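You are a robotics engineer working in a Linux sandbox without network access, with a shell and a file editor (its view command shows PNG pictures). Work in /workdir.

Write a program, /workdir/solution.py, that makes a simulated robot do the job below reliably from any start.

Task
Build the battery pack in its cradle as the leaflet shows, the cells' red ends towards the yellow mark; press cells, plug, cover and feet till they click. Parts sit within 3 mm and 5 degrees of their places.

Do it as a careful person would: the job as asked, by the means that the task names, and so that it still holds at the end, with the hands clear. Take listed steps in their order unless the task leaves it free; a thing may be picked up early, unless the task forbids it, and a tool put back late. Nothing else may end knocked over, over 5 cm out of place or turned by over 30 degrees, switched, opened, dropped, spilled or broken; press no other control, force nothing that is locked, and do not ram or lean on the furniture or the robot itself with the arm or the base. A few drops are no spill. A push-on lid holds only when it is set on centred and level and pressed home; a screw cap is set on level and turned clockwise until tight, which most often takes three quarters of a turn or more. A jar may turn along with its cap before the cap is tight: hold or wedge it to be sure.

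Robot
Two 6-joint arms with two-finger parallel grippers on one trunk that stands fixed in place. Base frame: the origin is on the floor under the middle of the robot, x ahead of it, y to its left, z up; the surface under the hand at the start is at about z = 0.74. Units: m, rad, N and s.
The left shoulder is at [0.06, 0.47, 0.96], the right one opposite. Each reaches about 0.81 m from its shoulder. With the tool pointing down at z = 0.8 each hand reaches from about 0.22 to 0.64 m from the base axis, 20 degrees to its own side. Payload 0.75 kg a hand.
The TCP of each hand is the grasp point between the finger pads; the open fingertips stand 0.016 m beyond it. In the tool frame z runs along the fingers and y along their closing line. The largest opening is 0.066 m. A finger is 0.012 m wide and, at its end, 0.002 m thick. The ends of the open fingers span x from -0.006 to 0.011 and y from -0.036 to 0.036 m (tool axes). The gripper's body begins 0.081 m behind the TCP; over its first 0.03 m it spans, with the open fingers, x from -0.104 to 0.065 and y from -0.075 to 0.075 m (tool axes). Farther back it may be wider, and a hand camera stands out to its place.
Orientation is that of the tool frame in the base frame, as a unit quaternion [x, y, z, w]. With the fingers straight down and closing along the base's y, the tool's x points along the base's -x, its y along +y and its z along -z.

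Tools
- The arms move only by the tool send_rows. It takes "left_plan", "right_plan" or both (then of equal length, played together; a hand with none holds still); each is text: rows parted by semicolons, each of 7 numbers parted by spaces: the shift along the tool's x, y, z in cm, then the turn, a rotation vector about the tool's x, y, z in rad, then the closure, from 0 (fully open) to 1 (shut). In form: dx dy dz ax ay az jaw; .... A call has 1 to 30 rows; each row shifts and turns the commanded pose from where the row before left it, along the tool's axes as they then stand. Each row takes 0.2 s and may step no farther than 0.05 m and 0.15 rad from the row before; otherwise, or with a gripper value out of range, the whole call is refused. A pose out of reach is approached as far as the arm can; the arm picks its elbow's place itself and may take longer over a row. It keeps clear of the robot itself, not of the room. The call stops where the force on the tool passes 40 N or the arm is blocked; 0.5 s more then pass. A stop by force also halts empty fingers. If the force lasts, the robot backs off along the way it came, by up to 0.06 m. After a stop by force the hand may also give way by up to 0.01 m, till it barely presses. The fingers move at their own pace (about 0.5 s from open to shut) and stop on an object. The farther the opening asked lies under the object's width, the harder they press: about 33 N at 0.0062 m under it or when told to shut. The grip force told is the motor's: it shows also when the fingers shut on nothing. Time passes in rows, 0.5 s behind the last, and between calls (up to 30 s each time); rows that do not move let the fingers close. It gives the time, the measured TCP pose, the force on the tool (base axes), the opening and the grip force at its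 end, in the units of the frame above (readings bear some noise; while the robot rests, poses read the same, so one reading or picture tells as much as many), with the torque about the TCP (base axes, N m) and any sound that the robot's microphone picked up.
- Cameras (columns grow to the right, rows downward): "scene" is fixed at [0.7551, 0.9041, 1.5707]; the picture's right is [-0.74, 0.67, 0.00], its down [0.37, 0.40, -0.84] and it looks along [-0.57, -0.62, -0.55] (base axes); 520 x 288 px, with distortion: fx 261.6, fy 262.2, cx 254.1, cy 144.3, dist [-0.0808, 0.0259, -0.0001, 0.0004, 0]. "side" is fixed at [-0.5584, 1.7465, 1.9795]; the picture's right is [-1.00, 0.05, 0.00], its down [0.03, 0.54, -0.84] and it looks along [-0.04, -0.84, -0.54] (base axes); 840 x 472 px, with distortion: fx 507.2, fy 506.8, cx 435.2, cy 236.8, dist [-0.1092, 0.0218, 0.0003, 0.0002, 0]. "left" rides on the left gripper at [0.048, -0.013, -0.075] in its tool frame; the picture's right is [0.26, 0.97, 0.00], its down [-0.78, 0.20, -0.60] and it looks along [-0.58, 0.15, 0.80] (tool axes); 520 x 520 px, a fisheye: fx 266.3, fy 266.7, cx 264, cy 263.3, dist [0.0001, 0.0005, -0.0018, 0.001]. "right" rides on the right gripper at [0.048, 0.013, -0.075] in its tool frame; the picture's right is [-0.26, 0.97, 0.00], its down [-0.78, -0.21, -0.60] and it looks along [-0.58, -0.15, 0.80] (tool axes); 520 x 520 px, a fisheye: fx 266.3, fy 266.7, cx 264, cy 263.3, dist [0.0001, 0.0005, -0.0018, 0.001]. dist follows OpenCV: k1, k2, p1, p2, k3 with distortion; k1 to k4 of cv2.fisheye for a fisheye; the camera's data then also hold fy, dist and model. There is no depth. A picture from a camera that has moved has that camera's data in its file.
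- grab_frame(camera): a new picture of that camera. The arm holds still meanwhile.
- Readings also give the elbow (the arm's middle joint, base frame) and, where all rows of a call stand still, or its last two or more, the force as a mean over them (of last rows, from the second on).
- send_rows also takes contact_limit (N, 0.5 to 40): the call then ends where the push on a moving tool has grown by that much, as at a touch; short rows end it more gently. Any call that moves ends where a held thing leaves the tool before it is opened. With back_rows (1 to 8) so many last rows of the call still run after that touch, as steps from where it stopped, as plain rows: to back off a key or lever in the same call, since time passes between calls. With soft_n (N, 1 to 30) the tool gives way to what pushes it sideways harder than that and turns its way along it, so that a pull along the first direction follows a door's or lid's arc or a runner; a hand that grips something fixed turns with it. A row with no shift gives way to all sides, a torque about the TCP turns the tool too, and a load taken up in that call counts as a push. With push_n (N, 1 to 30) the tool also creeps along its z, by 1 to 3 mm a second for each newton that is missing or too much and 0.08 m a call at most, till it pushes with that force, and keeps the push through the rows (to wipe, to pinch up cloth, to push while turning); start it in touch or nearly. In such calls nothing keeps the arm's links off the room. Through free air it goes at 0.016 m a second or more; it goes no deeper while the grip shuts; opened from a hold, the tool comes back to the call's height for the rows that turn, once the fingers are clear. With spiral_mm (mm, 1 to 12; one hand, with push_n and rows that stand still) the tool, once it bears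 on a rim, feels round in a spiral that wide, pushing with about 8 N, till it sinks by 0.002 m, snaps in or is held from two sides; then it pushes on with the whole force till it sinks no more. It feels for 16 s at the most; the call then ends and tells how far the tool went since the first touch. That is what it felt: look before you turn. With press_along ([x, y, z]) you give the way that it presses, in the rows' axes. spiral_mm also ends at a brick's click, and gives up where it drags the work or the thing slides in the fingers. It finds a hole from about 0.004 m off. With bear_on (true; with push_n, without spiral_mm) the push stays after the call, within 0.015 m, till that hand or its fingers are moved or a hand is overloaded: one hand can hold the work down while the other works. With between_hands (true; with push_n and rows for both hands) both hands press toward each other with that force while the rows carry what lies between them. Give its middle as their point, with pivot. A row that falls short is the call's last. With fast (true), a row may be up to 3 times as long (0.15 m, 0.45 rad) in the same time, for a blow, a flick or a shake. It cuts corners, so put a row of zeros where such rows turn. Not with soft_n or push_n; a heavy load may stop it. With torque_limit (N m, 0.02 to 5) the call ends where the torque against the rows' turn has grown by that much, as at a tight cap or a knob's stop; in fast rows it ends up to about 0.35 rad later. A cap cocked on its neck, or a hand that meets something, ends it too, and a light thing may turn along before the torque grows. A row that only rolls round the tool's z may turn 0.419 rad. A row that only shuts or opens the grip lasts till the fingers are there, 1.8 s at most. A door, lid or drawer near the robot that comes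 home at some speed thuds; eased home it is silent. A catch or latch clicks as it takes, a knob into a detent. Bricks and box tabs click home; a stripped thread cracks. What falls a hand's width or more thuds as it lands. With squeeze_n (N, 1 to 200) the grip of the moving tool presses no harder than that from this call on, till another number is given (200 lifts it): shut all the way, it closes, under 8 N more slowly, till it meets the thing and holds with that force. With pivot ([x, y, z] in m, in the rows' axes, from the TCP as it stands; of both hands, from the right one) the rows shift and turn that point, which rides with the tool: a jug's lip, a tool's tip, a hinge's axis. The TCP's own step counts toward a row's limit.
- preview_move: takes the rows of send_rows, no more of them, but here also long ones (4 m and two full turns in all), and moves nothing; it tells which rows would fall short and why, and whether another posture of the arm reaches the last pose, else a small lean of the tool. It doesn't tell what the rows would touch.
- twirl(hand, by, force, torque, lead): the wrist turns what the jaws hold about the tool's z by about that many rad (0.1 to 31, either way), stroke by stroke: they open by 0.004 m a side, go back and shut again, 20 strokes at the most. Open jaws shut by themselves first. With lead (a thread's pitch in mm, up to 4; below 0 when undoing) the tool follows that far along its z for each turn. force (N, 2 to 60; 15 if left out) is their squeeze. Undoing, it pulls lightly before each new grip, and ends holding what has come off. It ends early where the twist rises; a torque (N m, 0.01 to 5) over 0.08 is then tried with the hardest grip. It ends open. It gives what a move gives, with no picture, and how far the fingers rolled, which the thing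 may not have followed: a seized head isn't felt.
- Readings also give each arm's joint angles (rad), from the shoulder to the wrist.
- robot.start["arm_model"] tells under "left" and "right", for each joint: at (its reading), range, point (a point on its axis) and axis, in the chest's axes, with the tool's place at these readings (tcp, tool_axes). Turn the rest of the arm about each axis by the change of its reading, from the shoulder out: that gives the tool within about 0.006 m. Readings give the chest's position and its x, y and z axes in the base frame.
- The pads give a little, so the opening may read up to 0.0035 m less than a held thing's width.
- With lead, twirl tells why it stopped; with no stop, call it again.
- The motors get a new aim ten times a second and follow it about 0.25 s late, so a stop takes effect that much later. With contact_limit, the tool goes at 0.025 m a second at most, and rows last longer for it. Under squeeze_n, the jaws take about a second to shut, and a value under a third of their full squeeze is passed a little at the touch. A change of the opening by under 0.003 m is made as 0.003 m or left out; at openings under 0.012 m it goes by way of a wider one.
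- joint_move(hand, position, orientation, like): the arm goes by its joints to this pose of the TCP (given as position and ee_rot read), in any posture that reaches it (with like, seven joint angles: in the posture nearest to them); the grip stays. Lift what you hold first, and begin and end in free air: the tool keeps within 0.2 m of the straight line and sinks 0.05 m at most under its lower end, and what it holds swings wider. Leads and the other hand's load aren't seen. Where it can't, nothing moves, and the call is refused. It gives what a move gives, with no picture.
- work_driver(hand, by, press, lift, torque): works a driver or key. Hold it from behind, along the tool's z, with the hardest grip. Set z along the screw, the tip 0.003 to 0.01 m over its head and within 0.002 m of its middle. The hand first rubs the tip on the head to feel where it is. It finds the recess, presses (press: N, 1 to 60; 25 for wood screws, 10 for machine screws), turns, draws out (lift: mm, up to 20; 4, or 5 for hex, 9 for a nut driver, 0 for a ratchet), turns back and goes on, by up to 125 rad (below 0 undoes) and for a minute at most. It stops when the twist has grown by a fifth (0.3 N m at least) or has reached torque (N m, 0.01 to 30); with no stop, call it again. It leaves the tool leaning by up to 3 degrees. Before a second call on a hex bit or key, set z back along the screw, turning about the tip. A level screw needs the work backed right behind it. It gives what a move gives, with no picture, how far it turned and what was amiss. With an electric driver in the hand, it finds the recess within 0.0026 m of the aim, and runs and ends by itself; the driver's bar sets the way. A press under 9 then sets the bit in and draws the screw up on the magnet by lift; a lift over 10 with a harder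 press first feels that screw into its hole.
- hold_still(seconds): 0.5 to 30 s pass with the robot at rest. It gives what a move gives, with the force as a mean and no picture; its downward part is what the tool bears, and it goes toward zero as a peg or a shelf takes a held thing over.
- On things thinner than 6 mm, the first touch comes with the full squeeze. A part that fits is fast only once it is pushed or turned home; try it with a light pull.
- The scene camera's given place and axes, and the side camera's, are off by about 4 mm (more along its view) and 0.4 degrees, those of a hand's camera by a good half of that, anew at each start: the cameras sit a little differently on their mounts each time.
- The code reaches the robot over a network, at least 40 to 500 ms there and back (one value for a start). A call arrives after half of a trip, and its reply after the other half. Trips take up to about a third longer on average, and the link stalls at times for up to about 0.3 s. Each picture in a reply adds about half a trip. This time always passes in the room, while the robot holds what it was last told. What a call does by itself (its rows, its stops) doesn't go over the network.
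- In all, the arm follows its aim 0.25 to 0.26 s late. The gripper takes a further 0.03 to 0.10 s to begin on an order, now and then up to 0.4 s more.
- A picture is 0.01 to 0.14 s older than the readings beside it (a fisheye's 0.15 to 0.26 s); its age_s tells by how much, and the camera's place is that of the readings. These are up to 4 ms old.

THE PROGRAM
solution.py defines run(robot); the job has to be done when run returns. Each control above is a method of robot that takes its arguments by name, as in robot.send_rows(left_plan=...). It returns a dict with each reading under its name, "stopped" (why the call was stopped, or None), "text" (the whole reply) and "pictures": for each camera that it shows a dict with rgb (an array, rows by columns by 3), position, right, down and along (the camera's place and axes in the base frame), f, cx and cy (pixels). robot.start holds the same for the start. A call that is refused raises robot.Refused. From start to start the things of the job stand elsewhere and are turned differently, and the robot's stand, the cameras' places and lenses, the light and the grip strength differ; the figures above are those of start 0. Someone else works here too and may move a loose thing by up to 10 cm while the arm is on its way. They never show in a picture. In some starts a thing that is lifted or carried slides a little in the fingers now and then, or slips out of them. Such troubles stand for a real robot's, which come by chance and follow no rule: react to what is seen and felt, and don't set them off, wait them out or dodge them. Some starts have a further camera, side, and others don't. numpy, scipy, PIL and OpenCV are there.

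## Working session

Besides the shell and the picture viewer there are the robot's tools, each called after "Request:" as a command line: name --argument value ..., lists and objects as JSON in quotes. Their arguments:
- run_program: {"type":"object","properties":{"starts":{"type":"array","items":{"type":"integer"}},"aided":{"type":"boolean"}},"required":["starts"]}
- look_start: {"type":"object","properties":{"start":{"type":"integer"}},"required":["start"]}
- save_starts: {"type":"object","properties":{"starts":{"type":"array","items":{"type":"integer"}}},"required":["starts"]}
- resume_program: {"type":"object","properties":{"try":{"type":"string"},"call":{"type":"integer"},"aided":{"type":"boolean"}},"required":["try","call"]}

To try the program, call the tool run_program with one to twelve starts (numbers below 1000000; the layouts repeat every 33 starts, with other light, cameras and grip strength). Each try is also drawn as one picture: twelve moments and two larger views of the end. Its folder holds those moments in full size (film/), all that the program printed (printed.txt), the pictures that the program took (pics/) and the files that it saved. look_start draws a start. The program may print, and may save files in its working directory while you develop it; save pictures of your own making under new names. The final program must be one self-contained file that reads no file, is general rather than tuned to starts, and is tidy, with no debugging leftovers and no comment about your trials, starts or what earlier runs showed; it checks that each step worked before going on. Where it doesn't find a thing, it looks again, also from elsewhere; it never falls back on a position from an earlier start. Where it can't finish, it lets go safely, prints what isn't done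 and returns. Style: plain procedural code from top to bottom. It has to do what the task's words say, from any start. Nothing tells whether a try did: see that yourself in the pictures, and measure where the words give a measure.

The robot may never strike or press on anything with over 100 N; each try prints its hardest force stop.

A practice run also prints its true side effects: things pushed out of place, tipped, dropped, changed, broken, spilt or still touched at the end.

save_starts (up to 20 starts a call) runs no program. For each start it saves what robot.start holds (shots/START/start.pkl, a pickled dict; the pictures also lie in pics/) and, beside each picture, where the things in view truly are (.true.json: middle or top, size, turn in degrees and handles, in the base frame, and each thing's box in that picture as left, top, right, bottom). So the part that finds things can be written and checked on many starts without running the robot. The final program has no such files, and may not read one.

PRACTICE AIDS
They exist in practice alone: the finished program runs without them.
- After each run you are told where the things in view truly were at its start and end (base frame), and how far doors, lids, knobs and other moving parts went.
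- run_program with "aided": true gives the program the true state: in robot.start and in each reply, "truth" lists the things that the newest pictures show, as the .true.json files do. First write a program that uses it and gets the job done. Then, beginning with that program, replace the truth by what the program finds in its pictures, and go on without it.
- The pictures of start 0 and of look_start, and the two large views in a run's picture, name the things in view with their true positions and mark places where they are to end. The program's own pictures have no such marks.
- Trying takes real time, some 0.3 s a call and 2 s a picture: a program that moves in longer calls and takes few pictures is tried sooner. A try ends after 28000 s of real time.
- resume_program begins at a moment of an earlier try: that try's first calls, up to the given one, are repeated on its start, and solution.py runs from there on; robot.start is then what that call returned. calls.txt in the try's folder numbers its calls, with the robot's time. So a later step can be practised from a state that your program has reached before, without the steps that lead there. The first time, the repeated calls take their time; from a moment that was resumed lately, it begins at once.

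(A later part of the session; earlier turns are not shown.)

```bash
cd /workdir; cat src/e_find.py src/f_plan.py
```

```text
# ---------------------------------------------------------------- finding things

# How each kind looks from above: the height of that view, then weighted patches (mm) of the colour layers.
PATTERNS = {
    'cradle': (6, [*((name, 1, (-135, 135, -38, 38)) for name in ('cream', 'green', 'red', 'yellow')),
                   ('cream', -0.3, (-135, 135, 46, 54)), ('cream', -0.3, (-135, 135, -54, -46)),
                   ('cream', -0.15, (143, 151, -38, 38)), ('cream', -0.15, (-151, -143, -38, 38))]),
    'holder': (4, [('blue', 1, (-120, 120, -44, 44))]),
    'shell': (5, [*((name, 0.7, (-108, 106, -27, 27)) for name in ('dark', 'green', 'red')), ('yellow', 0.3, (112, 126, -25, 25)),
                  ('dark', -0.15, (-110, 110, 34, 42)), ('dark', -0.15, (-110, 110, -42, -34))]),
    'cover': (10, [('dark', 1, (-108, 108, -27, 27)), ('dark', -0.2, (-110, 110, 38, 46)), ('dark', -0.2, (-110, 110, -46, -38)),
                   *((name, weight, (x, x + 12, -27, 27)) for name, weight in (('dark', -0.15), ('yellow', -0.5)) for x in (114, -126))]),
    'cell': (10, [('green', 0.55, (-30, 19, -6, 6)), ('red', 0.45, (23, 31, -6, 6))]),
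    'plug': (15, [('cream', 0.8, (-8, 8, -18, 18)), ('gold', 0.5, (-8, 8, -18, 18)), ('cream', -0.25, (-26, -18, -20, 20)),
                  ('cream', -0.25, (18, 26, -20, 20)), ('cream', -0.25, (-10, 10, 28, 36)), ('cream', -0.25, (-10, 10, -36, -28))]),
    'foot': (12, [('level', 4, (-10, 10, -5, 5)), ('level', -1.2, (-12, 12, 8, 11)), ('level', -1.2, (-12, 12, -11, -8)),
                  ('level', -0.8, (13, 16, -7, 7)), ('level', -0.8, (-16, -13, -7, 7)), ('plain', 1, (-10, 10, -5, 5)),
                  ('strange', -4, (-35, 35, -30, 30))]),
}
GRID = 2 * MM
BENCH_MIDDLE, BENCH_HALF = (0.5, -0.1), (0.32, 0.6)


def paint(image, places, points, value):
    """Fills the hull of the points in an image that lies on the grid of places."""
    step = places[0, 1, 0] - places[0, 0, 0]
    hull = cv2.convexHull(np.int32(np.round((points[:, :2] - places[0, 0, :2]) / step * 16)))
    cv2.fillConvexPoly(image, hull, value, cv2.LINE_8, 4)


def candidates(pictures, kind, middle, half, taken, count, level=TABLE):
    """The best places for a thing of that kind, apart from the things taken: (score, pose) each."""
    height, patches = PATTERNS[kind]
    places = plane(middle, half, level + height * MM, GRID)
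    names = sorted({name for name, _, _ in patches})
    maps, seen = evidence(pictures, places, names, taken)
    stack = np.dstack([maps[name] for name in names])
    size = int(max(np.hypot(max(np.abs(box[:2])), max(np.abs(box[2:]))) for _, _, box in patches) * MM / GRID) + 1
    stack = cv2.copyMakeBorder(stack, size, size, size, size, cv2.BORDER_CONSTANT)
    u, v = np.meshgrid(*[np.arange(-size, size + 1) * GRID / MM] * 2)
    best, angles = np.full(seen.shape, -9.0), np.zeros(seen.shape)
    for angle in np.arange(0, 360 if kind in ('shell', 'cell') else 180, 4 if size > 25 else 7.5) * DEG:
        x, y = u * np.cos(angle) + v * np.sin(angle), v * np.cos(angle) - u * np.sin(angle)
        kernel = np.zeros(u.shape + (len(names),), np.float32)
        for name, weight, (x0, x1, y0, y1) in patches:
            inside = np.clip(np.minimum.reduce([x - x0, x1 - x, y - y0, y1 - y]) * MM / GRID + 0.5, 0, 1)
            kernel[..., names.index(name)] += weight * inside / inside.sum()
        score = cv2.matchTemplate(stack, kernel, cv2.TM_CCORR)
        angles[score > best] = angle
        best = np.maximum(best, score)
    found = []
    for _ in range(count):
        at = np.unravel_index(best.argmax(), best.shape)
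        X = lying(*places[at][:2], level, angles[at])
        found.append((best[at], X))
        paint(best, places, apply(X, corners(np.add(SOLIDS[kind][0], [-5, 5] * 3))), -9)
    return found


def best_views(pictures, point, count):
    """The pictures that show the point from nearest."""
    views = [picture for picture in pictures
             if sample(picture['free'], pixels(picture, apply(inv(eye(picture)), point[None])))[0] > 0.99]
    return sorted(views, key=lambda picture: np.linalg.norm(eye(picture)[:3, 3] - point))[:count]


def upright(X):
    """A cell's pose, rolled so that its y is level."""
    y = unit(np.cross([0, 0, 1], X[:3, 0]))
    return pose(np.stack([X[:3, 0], y, np.cross(X[:3, 0], y)], 1), X[:3, 3])


def refit(pictures, kind, start, across, height, lean, boxes, radii=(7, 5, 3, 2, 2)):
    """Fits a thing that rests near start; the numbers are how far off that may be."""
    up = np.abs(start[2, :3]) > 0.7
    spread = np.r_[np.where(up, height, across), np.where(up, 12 * across, lean)]
    if kind == 'cell':
        spread[3] = 1e-5
    result = fit(pictures, SHAPES[kind], start, spread, boxes, radii, 1.2 if kind == 'foot' else 3.0)
    if kind == 'cell':
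        result['pose'] = upright(result['pose'])
    return result


def refit_askew(pictures, kind, start, boxes):
    """Fits a thing that may lie higher than start, and lean either way along its length."""
    lean = 0.25 if kind == 'cell' else 0.07
    results = [refit(pictures, kind, shift(z=height) @ start @ pose(ry(turn)), 0.004, 0.005, 0.2, boxes, (9, 7, 5, 3, 2, 2))
               for height, turn in ((0, 0), (0.006, 0), (0.003, lean), (0.003, -lean))]
    return max(results, key=lambda result: result['count'])


def clearly_better(usual, other):
    return other if other['count'] > 1.15 * usual['count'] + 3 else usual


def comb_score(picture, X):
    """How well the stripes that the picture shows lie where a plug at X has its comb."""
    score = 0.0
    y = np.linspace(-18.8, 18.8, 48, endpoint=False)
    lines = [(8 * s, z, s, 0) for s in (1, -1) for z in (-7, -5, 0, 3, 6)] + [(x, 10 * s, 0, s) for s in (1, -1) for x in (-6, -3, 4, 6)]
    viewer = apply(inv(X), eye(picture)[:3, 3])
    for x, z, *normal in lines:
        at = pixels(picture, apply(inv(eye(picture)) @ X, np.c_[0 * y + x, y, 0 * y + z] * MM))
        if unit(viewer - [x * MM, 0, z * MM])[::2] @ normal > 0.3 and sample(picture['free'], at).min() > 0.99:
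            blue = sample(picture['smooth'], at)[:, 2]
            stripes = abs(np.mean((blue - blue.mean()) * np.exp(2j * np.pi * y / 4.7))) / (blue.mean() + 10)
            score += (stripes - 0.008) * (1 if x > 3 and z > -2 else -1)
    return score


def plug_pose(pictures, X, boxes):
    """Fits the plug, whose length lies along X's y, and tells from its comb which side is up."""
    options = []
    for turn, height in ((0, 10), (-90, 8)):
        start = lying(*X[:2, 3], X[2, 3] + height * MM, yaw_of(X)) @ pose(ry(turn * DEG))
        results = [refit([picture], 'plug', start, 0.004, 0.0012, 0.03, boxes) for picture in pictures]
        best = max(results, key=lambda result: result['count'])
        for flip in (np.eye(3), rx(np.pi), ry(np.pi), rz(np.pi)):
            score = sum(comb_score(picture, result['pose'] @ pose(flip)) + 0.25 * result['share'] for picture, result in zip(pictures, results))
            options.append(dict(best, pose=best['pose'] @ pose(flip), score=score))
    return max(options, key=lambda option: option['score'])


def board_pose(pictures, holder):
    """Fits the board in the clips along either edge of the holder."""
    results = []
    for side in (1, -1):
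        start = holder['pose'] @ shift(0, 0.039 * side, 0.004)
        results.append(refit(best_views(pictures, start[:3, 3], 3), 'board', start, 0.003, 0.001, 0.02, others()))
    return max(results, key=lambda result: result['share'])


def foot_score(pictures, X):
    """Near 1 if X has an even top of about the bench's grey, a little pinker, and dark sides."""
    features = []
    for picture in pictures:
        at = lambda points: pixels(picture, apply(inv(eye(picture)) @ X, points))
        colour = lambda points: np.log(sample(picture['smooth'], at(points)) + 4).reshape(-1, 3)
        top = colour(plane((0, 0), (0.009, 0.0045), 0.012, 1.5 * MM))
        ring = np.array([[0.028 * np.cos(a), 0.025 * np.sin(a), 0] for a in np.linspace(0, 2 * np.pi, 40)])
        bare = sample(layers(picture)['plain'] * picture['free'], at(ring)) > 0.5
        r, g, b = top.mean(0) - np.median(colour(ring)[bare] if bare.sum() > 3 else top, 0)
        viewer = apply(inv(X), eye(picture)[:3, 3])
        sides = [colour(np.array([side])).mean() - top.mean() for side in MM * np.array([(12, 0, 6), (-12, 0, 6), (0, 7, 6), (0, -7, 6)])
                 if (viewer - side)[:2] @ unit(side[:2]) > 0.25 * viewer[2]]
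        features.append([((r + b) / 2 - g - 0.011) / 0.01, (r - b - 0.006) / 0.022, (g + 0.05) / 0.09,
                         max(top.mean(1).std() - 0.025, 0) / 0.015, max(max(sides, default=-0.45) + 0.45, 0) / 0.15])
    return 1 - np.square(np.median(features, 0)).sum() / 10


LEAST_SCORE = {'cradle': 0.45, 'holder': 0.6, 'shell': 0.75, 'cover': 0.7, 'cell': 0.62, 'plug': 0.6, 'foot': 1.0}
MAY_LIE_HIGH = ('shell', 'cover', 'cell')
COUNT = {'holder': 1, 'shell': 1, 'cover': 1, 'cell': 6, 'board': 1, 'plug': 1, 'foot': 2}


def known(kind, placed=None):
    return [thing for thing in S['things'] if thing['kind'] == kind and placed in (None, thing['placed'])]


def missing(kind):
    return COUNT[kind] - len(known(kind))


def follow_shell():
    """Puts the things that sit in the shell where the shell is."""
    for shell in known('shell'):
        for thing in S['things']:
            if 'seat' in thing and thing is not shell:
                thing['pose'] = shell['pose'] @ thing['seat']


def add_things(kind, results):
    """Takes the best of the fits, each a (score, pose), for the things that are missing."""
    for _, X in sorted(results, key=lambda result: -result[0]):
        if missing(kind) and all(np.linalg.norm((X - one['pose'])[:3, 3]) > 0.012 for one in known(kind)):
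            S['things'].append({'kind': kind, 'pose': X, 'placed': False})


def find_on_bench(pictures, kind, middle, half):
    """Finds the things of that kind that lie on the bench, or not much higher."""
    flat = ('cradle', 'holder', 'shell', 'cover')
    taken = [thing for thing in S['things'] if thing['kind'] not in flat or kind in ('plug', 'foot') or
             kind != 'cell' and thing['kind'] in flat[2:]]
    taken = [thing for thing in taken if kind != 'shell' or 'seat' not in thing]
    results = []
    for score, X in candidates(pictures, kind, middle, half, taken, missing(kind) + 2 + 28 * (kind == 'foot')):
        views = best_views(pictures, X[:3, 3], 3)
        if score < LEAST_SCORE[kind] or not views:
            continue
        if kind == 'plug':
            result = plug_pose(views, X, others())
        elif kind == 'cell':
            result = refit(views, kind, X @ shift(z=0.011), 0.004, 0.004, 0.12, others())
        else:
            result = refit(views, kind, X, 0.005, 0.0012, 0.01, others(), (9, 7, 5, 3, 2, 2) if kind in flat else (4, 3, 2, 2))
        if kind in MAY_LIE_HIGH and result['share'] < 0.75:
            result = clearly_better(result, refit_askew(views, kind, result['pose'], others()))
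        if kind == 'foot':
            score = foot_score(best_views(pictures, X[:3, 3], 4), result['pose'])
        if result['share'] > (0.3 if kind == 'foot' else 0.4) and score > 0.5:
            results.append((score + 0.2 * result['share'], result['pose']))
    add_things(kind, results)


def find_on_top(pictures, kind, middle, half):
    """Finds the things of that kind that have come to lie on top of others."""
    taken = [dict(thing, kind='red end') for thing in known('cell')] if kind == 'cell' else known('shell', False) + known('cover')
    results = []
    for level in TABLE + np.arange(8, 33, 8) * MM:
        for score, X in candidates(pictures, kind, middle, half, taken, 4 if kind == 'cell' else 1, level):
            views = best_views(pictures, X[:3, 3], 4)
            if score > LEAST_SCORE[kind] and views:
                result = refit_askew(views, kind, X @ shift(z=0.009 * (kind == 'cell')), others())
                if result['share'] > 0.55 and result['count'] > 40:
                    results.append((result['count'] * result['share'], result['pose']))
    add_things(kind, results)


def find(pictures, kind, middle, half):
    """Adds to the known things those of that kind that are missing and show in this part of the bench."""
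    if kind == 'board':
        add_things(kind, [(r['share'], r['pose']) for holder in known('holder') for r in [board_pose(pictures, holder)] if r['share'] > 0.4])
    elif missing(kind):
        find_on_bench(pictures, kind, middle, half)
    if missing(kind) and kind in MAY_LIE_HIGH:
        find_on_top(pictures, kind, middle, half)
    follow_shell()


# ---------------------------------------------------------------- the room on the bench

MAP = plane((0.55, -0.05), (0.4, 0.7), TABLE, MM)
COARSE = MAP[::10, ::10]
TRUNK = (0.18, 0.91)  # the robot's own trunk reaches to this x, up to this z


def open_view(picture):
    """Mask of the pixels that show bench, floor or a known thing."""
    level = cv2.GaussianBlur(np.log(picture['smooth'].mean(2) + 4), (0, 0), 1.0)
    even = np.hypot(cv2.Sobel(level, -1, 1, 0), cv2.Sobel(level, -1, 0, 1)) < 0.11
    plain = np.uint8((layers(picture)['plain'] > 0.5) & even & (picture['free'] > 0))
    labels = cv2.connectedComponents(cv2.erode(plain, np.ones((3, 3), np.uint8)), connectivity=4)[1].astype(np.float32)
    near = np.round(pixels(picture, apply(inv(eye(picture)), plane((0.42, -0.08), (0.14, 0.45), TABLE, 0.01)))).astype(int)
    near = labels[near[..., 1].clip(0, len(labels) - 1), near[..., 0].clip(0, labels.shape[1] - 1)]
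    names, counts = np.unique(near[near > 0], return_counts=True)
    bench = cv2.dilate(np.uint8(np.isin(labels, names[counts > 8])), np.ones((7, 7), np.uint8))
    floor = cv2.morphologyEx(np.uint8(layers(picture)['floor'] > 0.3), cv2.MORPH_OPEN, np.ones((13, 13), np.uint8))
    return cv2.morphologyEx(bench | floor | covered(picture, S['things'], 10), cv2.MORPH_CLOSE, np.ones((5, 5), np.uint8)) * picture['free']


def map_strangers(pictures):
    """How high things that are not part of the job may stand, and where the bench is bare."""
    levels = np.arange(0, 0.27, 0.015)
    points = COARSE[None] + (levels[:, None] * [0, 0, 1])[:, None, None]
    clear, seen = np.zeros(points.shape[:3], bool), np.zeros(COARSE.shape[:2], bool)
    for picture in pictures:
        at = pixels(picture, apply(inv(eye(picture)), points))
        clear |= sample(open_view(picture), at) > 0.5
        seen |= sample(picture['free'], at[0]) > 0.99
    heights = (np.cumprod(~clear, 0).sum(0) * 0.015 * seen * (COARSE[..., 0] > 0.27)).astype(np.float32)
    depth = cv2.distanceTransform(np.uint8((heights > 0) | ~seen & (COARSE[..., 0] > 0.42)), cv2.DIST_L2, 3) * 0.01
    wide = cv2.dilate(np.uint8(depth > 0.075), cv2.getStructuringElement(cv2.MORPH_ELLIPSE, (21, 21)))
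    heights = np.minimum(heights, np.where(wide, 0.015 + 1.8 * depth, 0.135))  # wide things are leaflets, which lean back
    heights = cv2.dilate(heights, np.ones((3, 3), np.uint8))
< truncated lines 268-276 >
...  for shell in known('shell', True) if not known('cover', True) else ():
        result = refit(best_views(pictures, shell['pose'][:3, 3], 3), 'shell', shell['pose'], 0.001, 0.0005, 0.005, others(), (5, 3, 2, 2))
        shell['placed'] = result['share'] > 0.38
    S['things'] = [thing for thing in S['things'] if thing['placed']]
    for kind in COUNT:
        find(pictures, kind, BENCH_MIDDLE, BENCH_HALF)
    map_strangers(pictures)


def height_map(*but):
    """How high everything stands over the bench, but for the things given and what they hold."""
    heights = np.where(MAP[..., 0] < TRUNK[0] - 0.012, np.float32(TRUNK[1] - TABLE - 0.015), S['strangers'])
    but += tuple(thing for thing in S['things'] if 'seat' in thing and any(one and one['kind'] == 'shell' for one in but))
    boxes = [apply(thing['pose'], corners(box)) for thing in S['things'] if not any(thing is one for one in but)
             for box in SOLIDS[thing['kind']]]
    own = np.zeros_like(heights)
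    for points in sorted(boxes, key=lambda points: points[:, 2].max()):
        paint(own, MAP, points, points[:, 2].max() - TABLE)
    return np.maximum(heights, own)


# ---------------------------------------------------------------- planning grasps

TIP = MM * np.array([[8.7, 0, 16.8], [0, 0, 15.4]])  # the corners of a fingertip


# Points on the hand's body, on the camera's stalk, on the bracket opposite to it and on the wrist.
BODY = MM * np.array([(x, y, z) for x in (-40, -20, 0, 20, 40) for y in np.linspace(-75, 75, 9) for z in (-78, -111)]
                     + [(x, y, z) for x in (50, 66) for y in (-26, -9, 9, 26) for z in (-64, -90)]
                     + [(x, y, z) for x, z in ((-60, -88), (-82, -81), (-104, -84), (-122, -115), (-100, -150)) for y in (-30, -10, 10, 30)]
                     + [(x, y, z) for x in (-40, 0, 40) for y in (-40, 0, 40) for z in (-160, -200, -235)])


def finger_points(width):
    """Points on the fingers at that opening, in the tool frame."""
    fingers = []
    for back in (0, 2, 4, 7, 10, 14, 19, 25, 32, 40, 50, 60):
        near, far, out = 8.7 + 0.1 * back, -0.29 * back, 2 + 0.78 * back
        rim = np.array([(far, 0), (far, 2 + 0.1 * back), (near - 8, out), (near, out), (near, 0), (far, 0)])
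        fingers += [(*(a + (b - a) * t), 16.3 - back) for a, b in zip(rim, rim[1:]) for t in (0, 0.33, 0.67)]
    fingers = MM * np.array(fingers) + [0, width / 2, 0]
    return np.vstack([fingers, fingers * [1, -1, 1]])


def grasp(turn, pitch, along, lowest, softness=1.0):
    """The tool in a thing's frame: turned about z and leaning between its fingers by these degrees,
    its tips so many mm along the thing and their lowest corner at that height. With a small softness (m),
    it is that corner which lies there, rather than the tips' middle."""
    R = rz(turn * DEG) @ ry(pitch * DEG) @ DOWN
    tip = TIP @ R.T
    middle = np.average(tip, 0, np.exp(-tip[:, 2] / softness))
    return pose(R, np.array([along, 0, lowest]) * MM - [*middle[:2], tip[:, 2].min()])


def grasps(turns, pitches, alongs, lowest, softness=1.0):
    return [grasp(turn, pitch, along, lowest, softness) for turn in turns for pitch in pitches for along in alongs]


PITCHES = range(-42, 37, 6)
GRASPS = {
    'shell': grasps((0, 180), PITCHES, range(-75, 76, 15), 1.5),
    'cover': grasps((0, 180), PITCHES, range(-75, 76, 15), 4),
    'cell': grasps((0, 180), PITCHES, (-10, -5, 0, 5, 10), -3.5),
    'board': grasps((0, 180), PITCHES, (-30, -15, 0, 15, 30), 13),
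    'plug': [pose(ry(a * DEG) @ rz(turn * DEG) @ DOWN) @ shift(-0.004, 0, -0.012) for a in range(-180, 180, 6) for turn in (0, 180)]
    + [pose(ry(a * DEG) @ rz(np.pi / 2)) @ G for a in (0, 90, 180, 270) for G in grasps((0, 180), PITCHES, (0,), -3)],
    'foot': grasps((0, 180, 90, 270), PITCHES, (0,), 7),
}
GRASPS = {kind: np.array(poses) for kind, poses in GRASPS.items()}
SIZE = {'shell': (238, 58, 18), 'cover': (220, 58, 16), 'cell': (65, 18, 18), 'board': (124, 2, 18), 'plug': (16, 40, 20),
        'foot': (24, 14, 12)}
LEEWAY = 0.011  # by how much the fingers open beyond a thing to take it


def thickness(kind, G):
    """How thick the thing is between the fingers, for a grasp G."""
    return SIZE[kind][np.abs(G[:3, 1]).argmax()] * MM


def widened(heights, size):
    return cv2.dilate(heights, cv2.getStructuringElement(cv2.MORPH_ELLIPSE, (size, size)))


def terrain(*but):
    """The height map, widened a little and a lot."""
    heights = height_map(*but)
    return [widened(heights, size) for size in (3, 9, 25)]


def sinking(heights, poses, points):
    """For each pose, how deep the lowest of its points lies under the map."""
    moved = (points @ poses[:, :3, :3].transpose(0, 2, 1) + poses[:, None, :3, 3] - MAP[0, 0]).astype(np.float32)
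    u, v = (np.clip(moved[..., i] / MM + 0.5, 0, heights.shape[1 - i] - 1).astype(int) for i in (0, 1))
    return (heights[v, u] - moved[..., 2]).max(1)


def reach_cost(hand, poses):
    """Infinite for poses out of reach; grows with the tool's lean, a flat view and towards the arm's limits."""
    wrist, room = wrist_of(hand, poses), slack(hand, poses)
    distance = np.linalg.norm(wrist, axis=1)
    heading = np.arctan2(wrist[:, 1], wrist[:, 0])
    dip = np.arctan2(-wrist[:, 2], np.hypot(wrist[:, 0], wrist[:, 1])) + np.arccos(np.clip(distance / (UPPER_ARM + FOREARM), 0, 1))
    forearm = np.stack([np.cos(heading) * np.cos(dip), np.sin(heading) * np.cos(dip), -np.sin(dip)], 1)
    local = np.einsum('nij,ni->nj', poses[:, :3, :3], forearm)
    roll = np.abs(np.arctan2(local[:, 1], -local[:, 0]))
    lean = np.arccos(np.clip(-poses[:, 2, 2], -1, 1))
    cost = 0.6 * (lean / (30 * DEG)) ** 2 + np.clip((0.016 - room) / 0.009, 0, None) ** 2 + np.clip((roll - 2.5) / 0.3, 0, None) ** 2
    cost += np.clip((np.arccos(-poses[:, 2, :3] @ MOUNT[hand][:3, 2]) - 45 * DEG) / (16 * DEG), 0, None) ** 2
    good = (room > 0.003) & (distance > 0.24) & (local[:, 2] < 0.88) & (roll < 2.8) & (lean < 50 * DEG)
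    doubtful = good & (poses[:, 0, 3] < TRUNK[0] + 0.24)
    body = BODY @ poses[doubtful][:, :3:2, :3].transpose(0, 2, 1) + poses[doubtful][:, None, :3:2, 3]
    good[doubtful] = ~(body < TRUNK).all(2).any(1)
    return np.where(good, cost, np.inf)


def touch_cost(maps, poses, width):
    """Grows with how near the gripper, at that opening, comes to anything."""
    fingers = finger_points(min(width, WIDEST))
    deep = lambda heights, points, margin, most: np.clip((sinking(heights, poses, points) + margin) / MM, 0, most)
    return (0.8 * deep(maps[0], fingers, 0, 15) + 0.15 * deep(maps[1], fingers, 0, 15)
            + 0.4 * deep(maps[1], BODY, 0.004, 30) + 0.08 * deep(maps[2], BODY, 0.015, 30))


def variants(kind, X, rolls, either_way):
    """The poses that stand for the same place."""
    if kind == 'cell':
        return [X @ pose(rx(roll * DEG)) for roll in rolls]
    return [X, X @ pose(rz(np.pi))] if either_way and kind in ('cover', 'board', 'foot') else [X]


def stand_costs(hand, kind, places, maps, leeway):
    """For each grasp, the least cost of holding the thing at one of the places, and which place that is."""
    G = GRASPS[kind]
    poses = (np.array(places)[:, None] @ G).reshape(-1, 4, 4)
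    cost = reach_cost(hand, poses)
    widths = np.tile([thickness(kind, g) for g in G], len(places)) if maps else []
    for width in np.unique(widths):
        chosen = np.isfinite(cost) & (widths == width)
        if chosen.any():
            cost[chosen] += touch_cost(maps, poses[chosen], width + leeway)
    cost = cost.reshape(len(places), -1)
    return cost.min(0), cost.argmin(0)


PICK_ROLLS = (0, -12, 12, -24, 24, -32, 32, -38, 38, -44, 44)
SEAT_ROLLS = (0, -7, 7, -14, 14, -21, 21)


def pick_costs(kind, X, maps):
    """For each hand: the cost of each grasp on a thing at X, and the thing's pose that goes with it."""
    tips = (GRASPS[kind] @ [*TIP.mean(0), 1])[:, 0]
    off_centre = (tips / (0.022 if kind == 'cell' else 0.045)) ** 2
    picks, places = {}, np.array(variants(kind, X, PICK_ROLLS, False))
    if kind == 'cell':  # the bench stops the lower finger early; the upper one rolls the cell towards it
        places = np.array([shift(*X[:3, 1] * -0.006 * np.sin(roll * DEG)) @ V for roll, V in zip(PICK_ROLLS, places)])
    for hand in HANDS:
        cost, which = stand_costs(hand, kind, places, maps, LEEWAY)
        picks[hand] = cost + off_centre, places[which]
    for hand, failed in S['failed']:
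        alike = np.abs(picks[hand][1] @ GRASPS[kind] - failed) @ [0.02, 0.02, 0.02, 1] < 0.015
        picks[hand][0][alike.all(1)] += 3
    return picks


def put_costs(kind, places, maps, weight=1.0):
    costs = {hand: stand_costs(hand, kind, places, maps, 0.003) for hand in HANDS}
    return {hand: (weight * cost, np.array(places)[which]) for hand, (cost, which) in costs.items()}


def best_move(kind, picks, puts):
    """The cheapest way to take a thing from one place to the other with one grasp."""
    hand = min(HANDS, key=lambda hand: (picks[hand][0] + puts[hand][0]).min())
    total = picks[hand][0] + puts[hand][0]
    i = total.argmin()
    return {'cost': total[i], 'hand': hand, 'grasp': GRASPS[kind][i], 'from': picks[hand][1][i], 'to': puts[hand][1][i]}


def resting(kind, X, x, y, yaw):
    """The pose of a thing that lies like X, at that spot on the bench."""
    R = rz(yaw - yaw_of(X @ pose(rz(np.pi / 2)))) @ X[:3, :3] if kind == 'plug' else rz(yaw)
    low = 0.009 if kind == 'cell' else -(corners(SOLIDS[kind][0]) @ R.T)[:, 2].min()
    return pose(R, (x, y, TABLE + low))


def free_places(kind, heights):
    """Some hundred places on the bare bench with room for the thing and the fingers: (x, y, yaw, room) each."""
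    room = cv2.distanceTransform(np.uint8(S['bare'] & (heights < MM)), cv2.DIST_L2, 3) * MM
    length, width = np.array(SIZE[kind][1::-1] if kind == 'plug' else SIZE[kind][:2]) * MM
    spots = MAP[::15, ::15].reshape(-1, 3)
    spots = spots[(np.hypot(spots[:, 0] - 0.06, np.abs(spots[:, 1]) - 0.47) < 0.66) & (room[::15, ::15].ravel() > 0.03)]
    places = []
    for yaw in np.arange(0, 360, 15) * DEG:
        spine = np.linspace(-1, 1, 9)[:, None] * (length - width) / 2 * rz(yaw + np.pi / 2 * (kind == 'plug'))[:2, 0]
        least = sample(room, (spots[:, None, :2] + spine - MAP[0, 0, :2]) / MM).min(1) - width / 2
        places += [(x, y, yaw, margin) for (x, y, _), margin in zip(spots, least) if margin > (0.012 if width > 0.05 else 0.022)]
    return np.random.default_rng(len(S['failed'])).permutation(places)[:700]


def plug_turns(kind, X):
    """The turns about its length that bring a plug one quarter nearer to standing."""
    angle = np.arctan2(X[2, 0], X[2, 2])
    if kind != 'plug' or abs(angle) < 45 * DEG:
        return []
    return [np.sign(angle) * np.pi / 2] if abs(angle) < 135 * DEG else [np.pi / 2, -np.pi / 2]


def onward_cost(kind, rest, seat_puts, maps):
    """What it costs to bring a thing on from the bench."""
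    picks = pick_costs(kind, rest, maps)
    costs = [picks[hand][0][(rest @ pose(ry(turn)) @ GRASPS[kind])[:, 2, 2] < -np.cos(56 * DEG)].min()
             for turn in plug_turns(kind, rest) for hand in HANDS]
    return min(costs) + 10 if costs else best_move(kind, picks, seat_puts)['cost']


def plan_detour(thing, picks, seat_puts, maps, turn):
    """The cheapest move to a spot on the bench, from where the thing goes on; a plug is turned on the way."""
    kind, X = thing['kind'], thing['pose'] @ pose(ry(turn))

    def judge(rest, room, maps):
        places = variants(kind, rest, (0, -12, 12, -24, 24), False)
        if turn:  # set down on its edge, a plug falls the last bit by itself
            places = [resting(kind, rest @ pose(ry(-0.2 * turn)), *rest[:2, 3], yaw_of(rest @ pose(rz(np.pi / 2))))]
        first = best_move(kind, picks, put_costs(kind, places, maps))
        then = min(onward_cost(kind, rest, seat_puts, maps), 40) if np.isfinite(first['cost']) else 0
        way = np.linalg.norm(rest[:2, 3] - X[:2, 3]) + 0.5 * np.linalg.norm(rest[:2, 3] - S['cradle'][:2, 3])
        return dict(first, cost=first['cost'] + then + 2 * way + 0.03 / room, rest=rest, room=room, spot=True)

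    rough = [judge(resting(kind, X, x, y, yaw), room, None) for x, y, yaw, room in free_places(kind, maps[0])]
    fine = [judge(plan['rest'], plan['room'], maps) for plan in sorted(rough, key=lambda plan: plan['cost'])[:25]]
    return min(fine, key=lambda plan: plan['cost'], default={'cost': np.inf})


def plan_seating(things, seats, park=False):
    """The best next move that brings one of the things towards one of the seats, or off the cradle."""
    kind = things[0]['kind']
    maps = terrain(*filter(in_the_way, things))
    puts = [put_costs(kind, variants(kind, seat, SEAT_ROLLS, True), maps, 1.5) for seat in seats]
    plans, starts = [], []
    for thing in things:
        picks = pick_costs(kind, thing['pose'], terrain(thing))
        starts.append((min(picks[hand][0].min() for hand in HANDS), thing, picks))
        plans += [dict(best_move(kind, picks, put), thing=thing, seat=i, spot=False) for i, put in enumerate(puts) if not park]
    ease = [min(put[hand][0].min() for hand in HANDS) for put in puts]
    best = min(plans, key=lambda plan: plan['cost'] - ease[plan['seat']], default={'cost': np.inf, 'seat': 0, 'spot': False})
    if best['cost'] - ease[best['seat']] > 5:
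        _, thing, picks = min(starts, key=lambda start: start[0])
        for turn in plug_turns(kind, thing['pose']) + [0.0]:
            if turn or best['cost'] > 12 or not best['spot']:
                detour = plan_detour(thing, picks, puts[best['seat']], terrain(thing), turn)
                if detour['cost'] + 2 < best['cost']:
                    best = dict(detour, thing=thing, seat=best['seat'])
    return best


def cheapest(options, maps, width):
    """Of the poses for each hand, the hand and pose that cost least, with that cost."""
    best = (np.inf, None, None)
    for hand, poses in options.items():
        if len(poses):
            cost = reach_cost(hand, np.array(poses)) + touch_cost(maps, np.array(poses), width)
            best = min(best, (cost.min(), hand, poses[cost.argmin()]), key=lambda option: option[0])
    return best


# ---------------------------------------------------------------- the seats, in the shell's frame

FAR_ROW = [shift(x, 0.0145, 0.0127) for x in (-0.07, 0, 0.07)]
NEAR_ROW = [shift(x, -0.0145, 0.0127) for x in (-0.07, 0, 0.07)]
BOARD_SEAT = shift(z=0.003)
PLUG_SEAT = shift(0.1195, 0, 0.0135)
COVER_SEAT = shift(z=0.008)
FOOT_SEATS = [COVER_SEAT @ shift(x, 0, 0.0162) for x in (-0.078, 0.078)]
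SHELL_SEAT = shift(-0.009)  # in the cradle's frame


def in_the_way(thing):
    """Whether a loose thing lies where the shell has to go."""
    line = apply(inv(S['cradle']) @ thing['pose'], np.linspace(-1, 1, 9)[:, None] * [SOLIDS[thing['kind']][0][1] * MM, 0, 0])
    return (np.abs(line[:, :2]) < (0.135, 0.05)).all(1).any()
```

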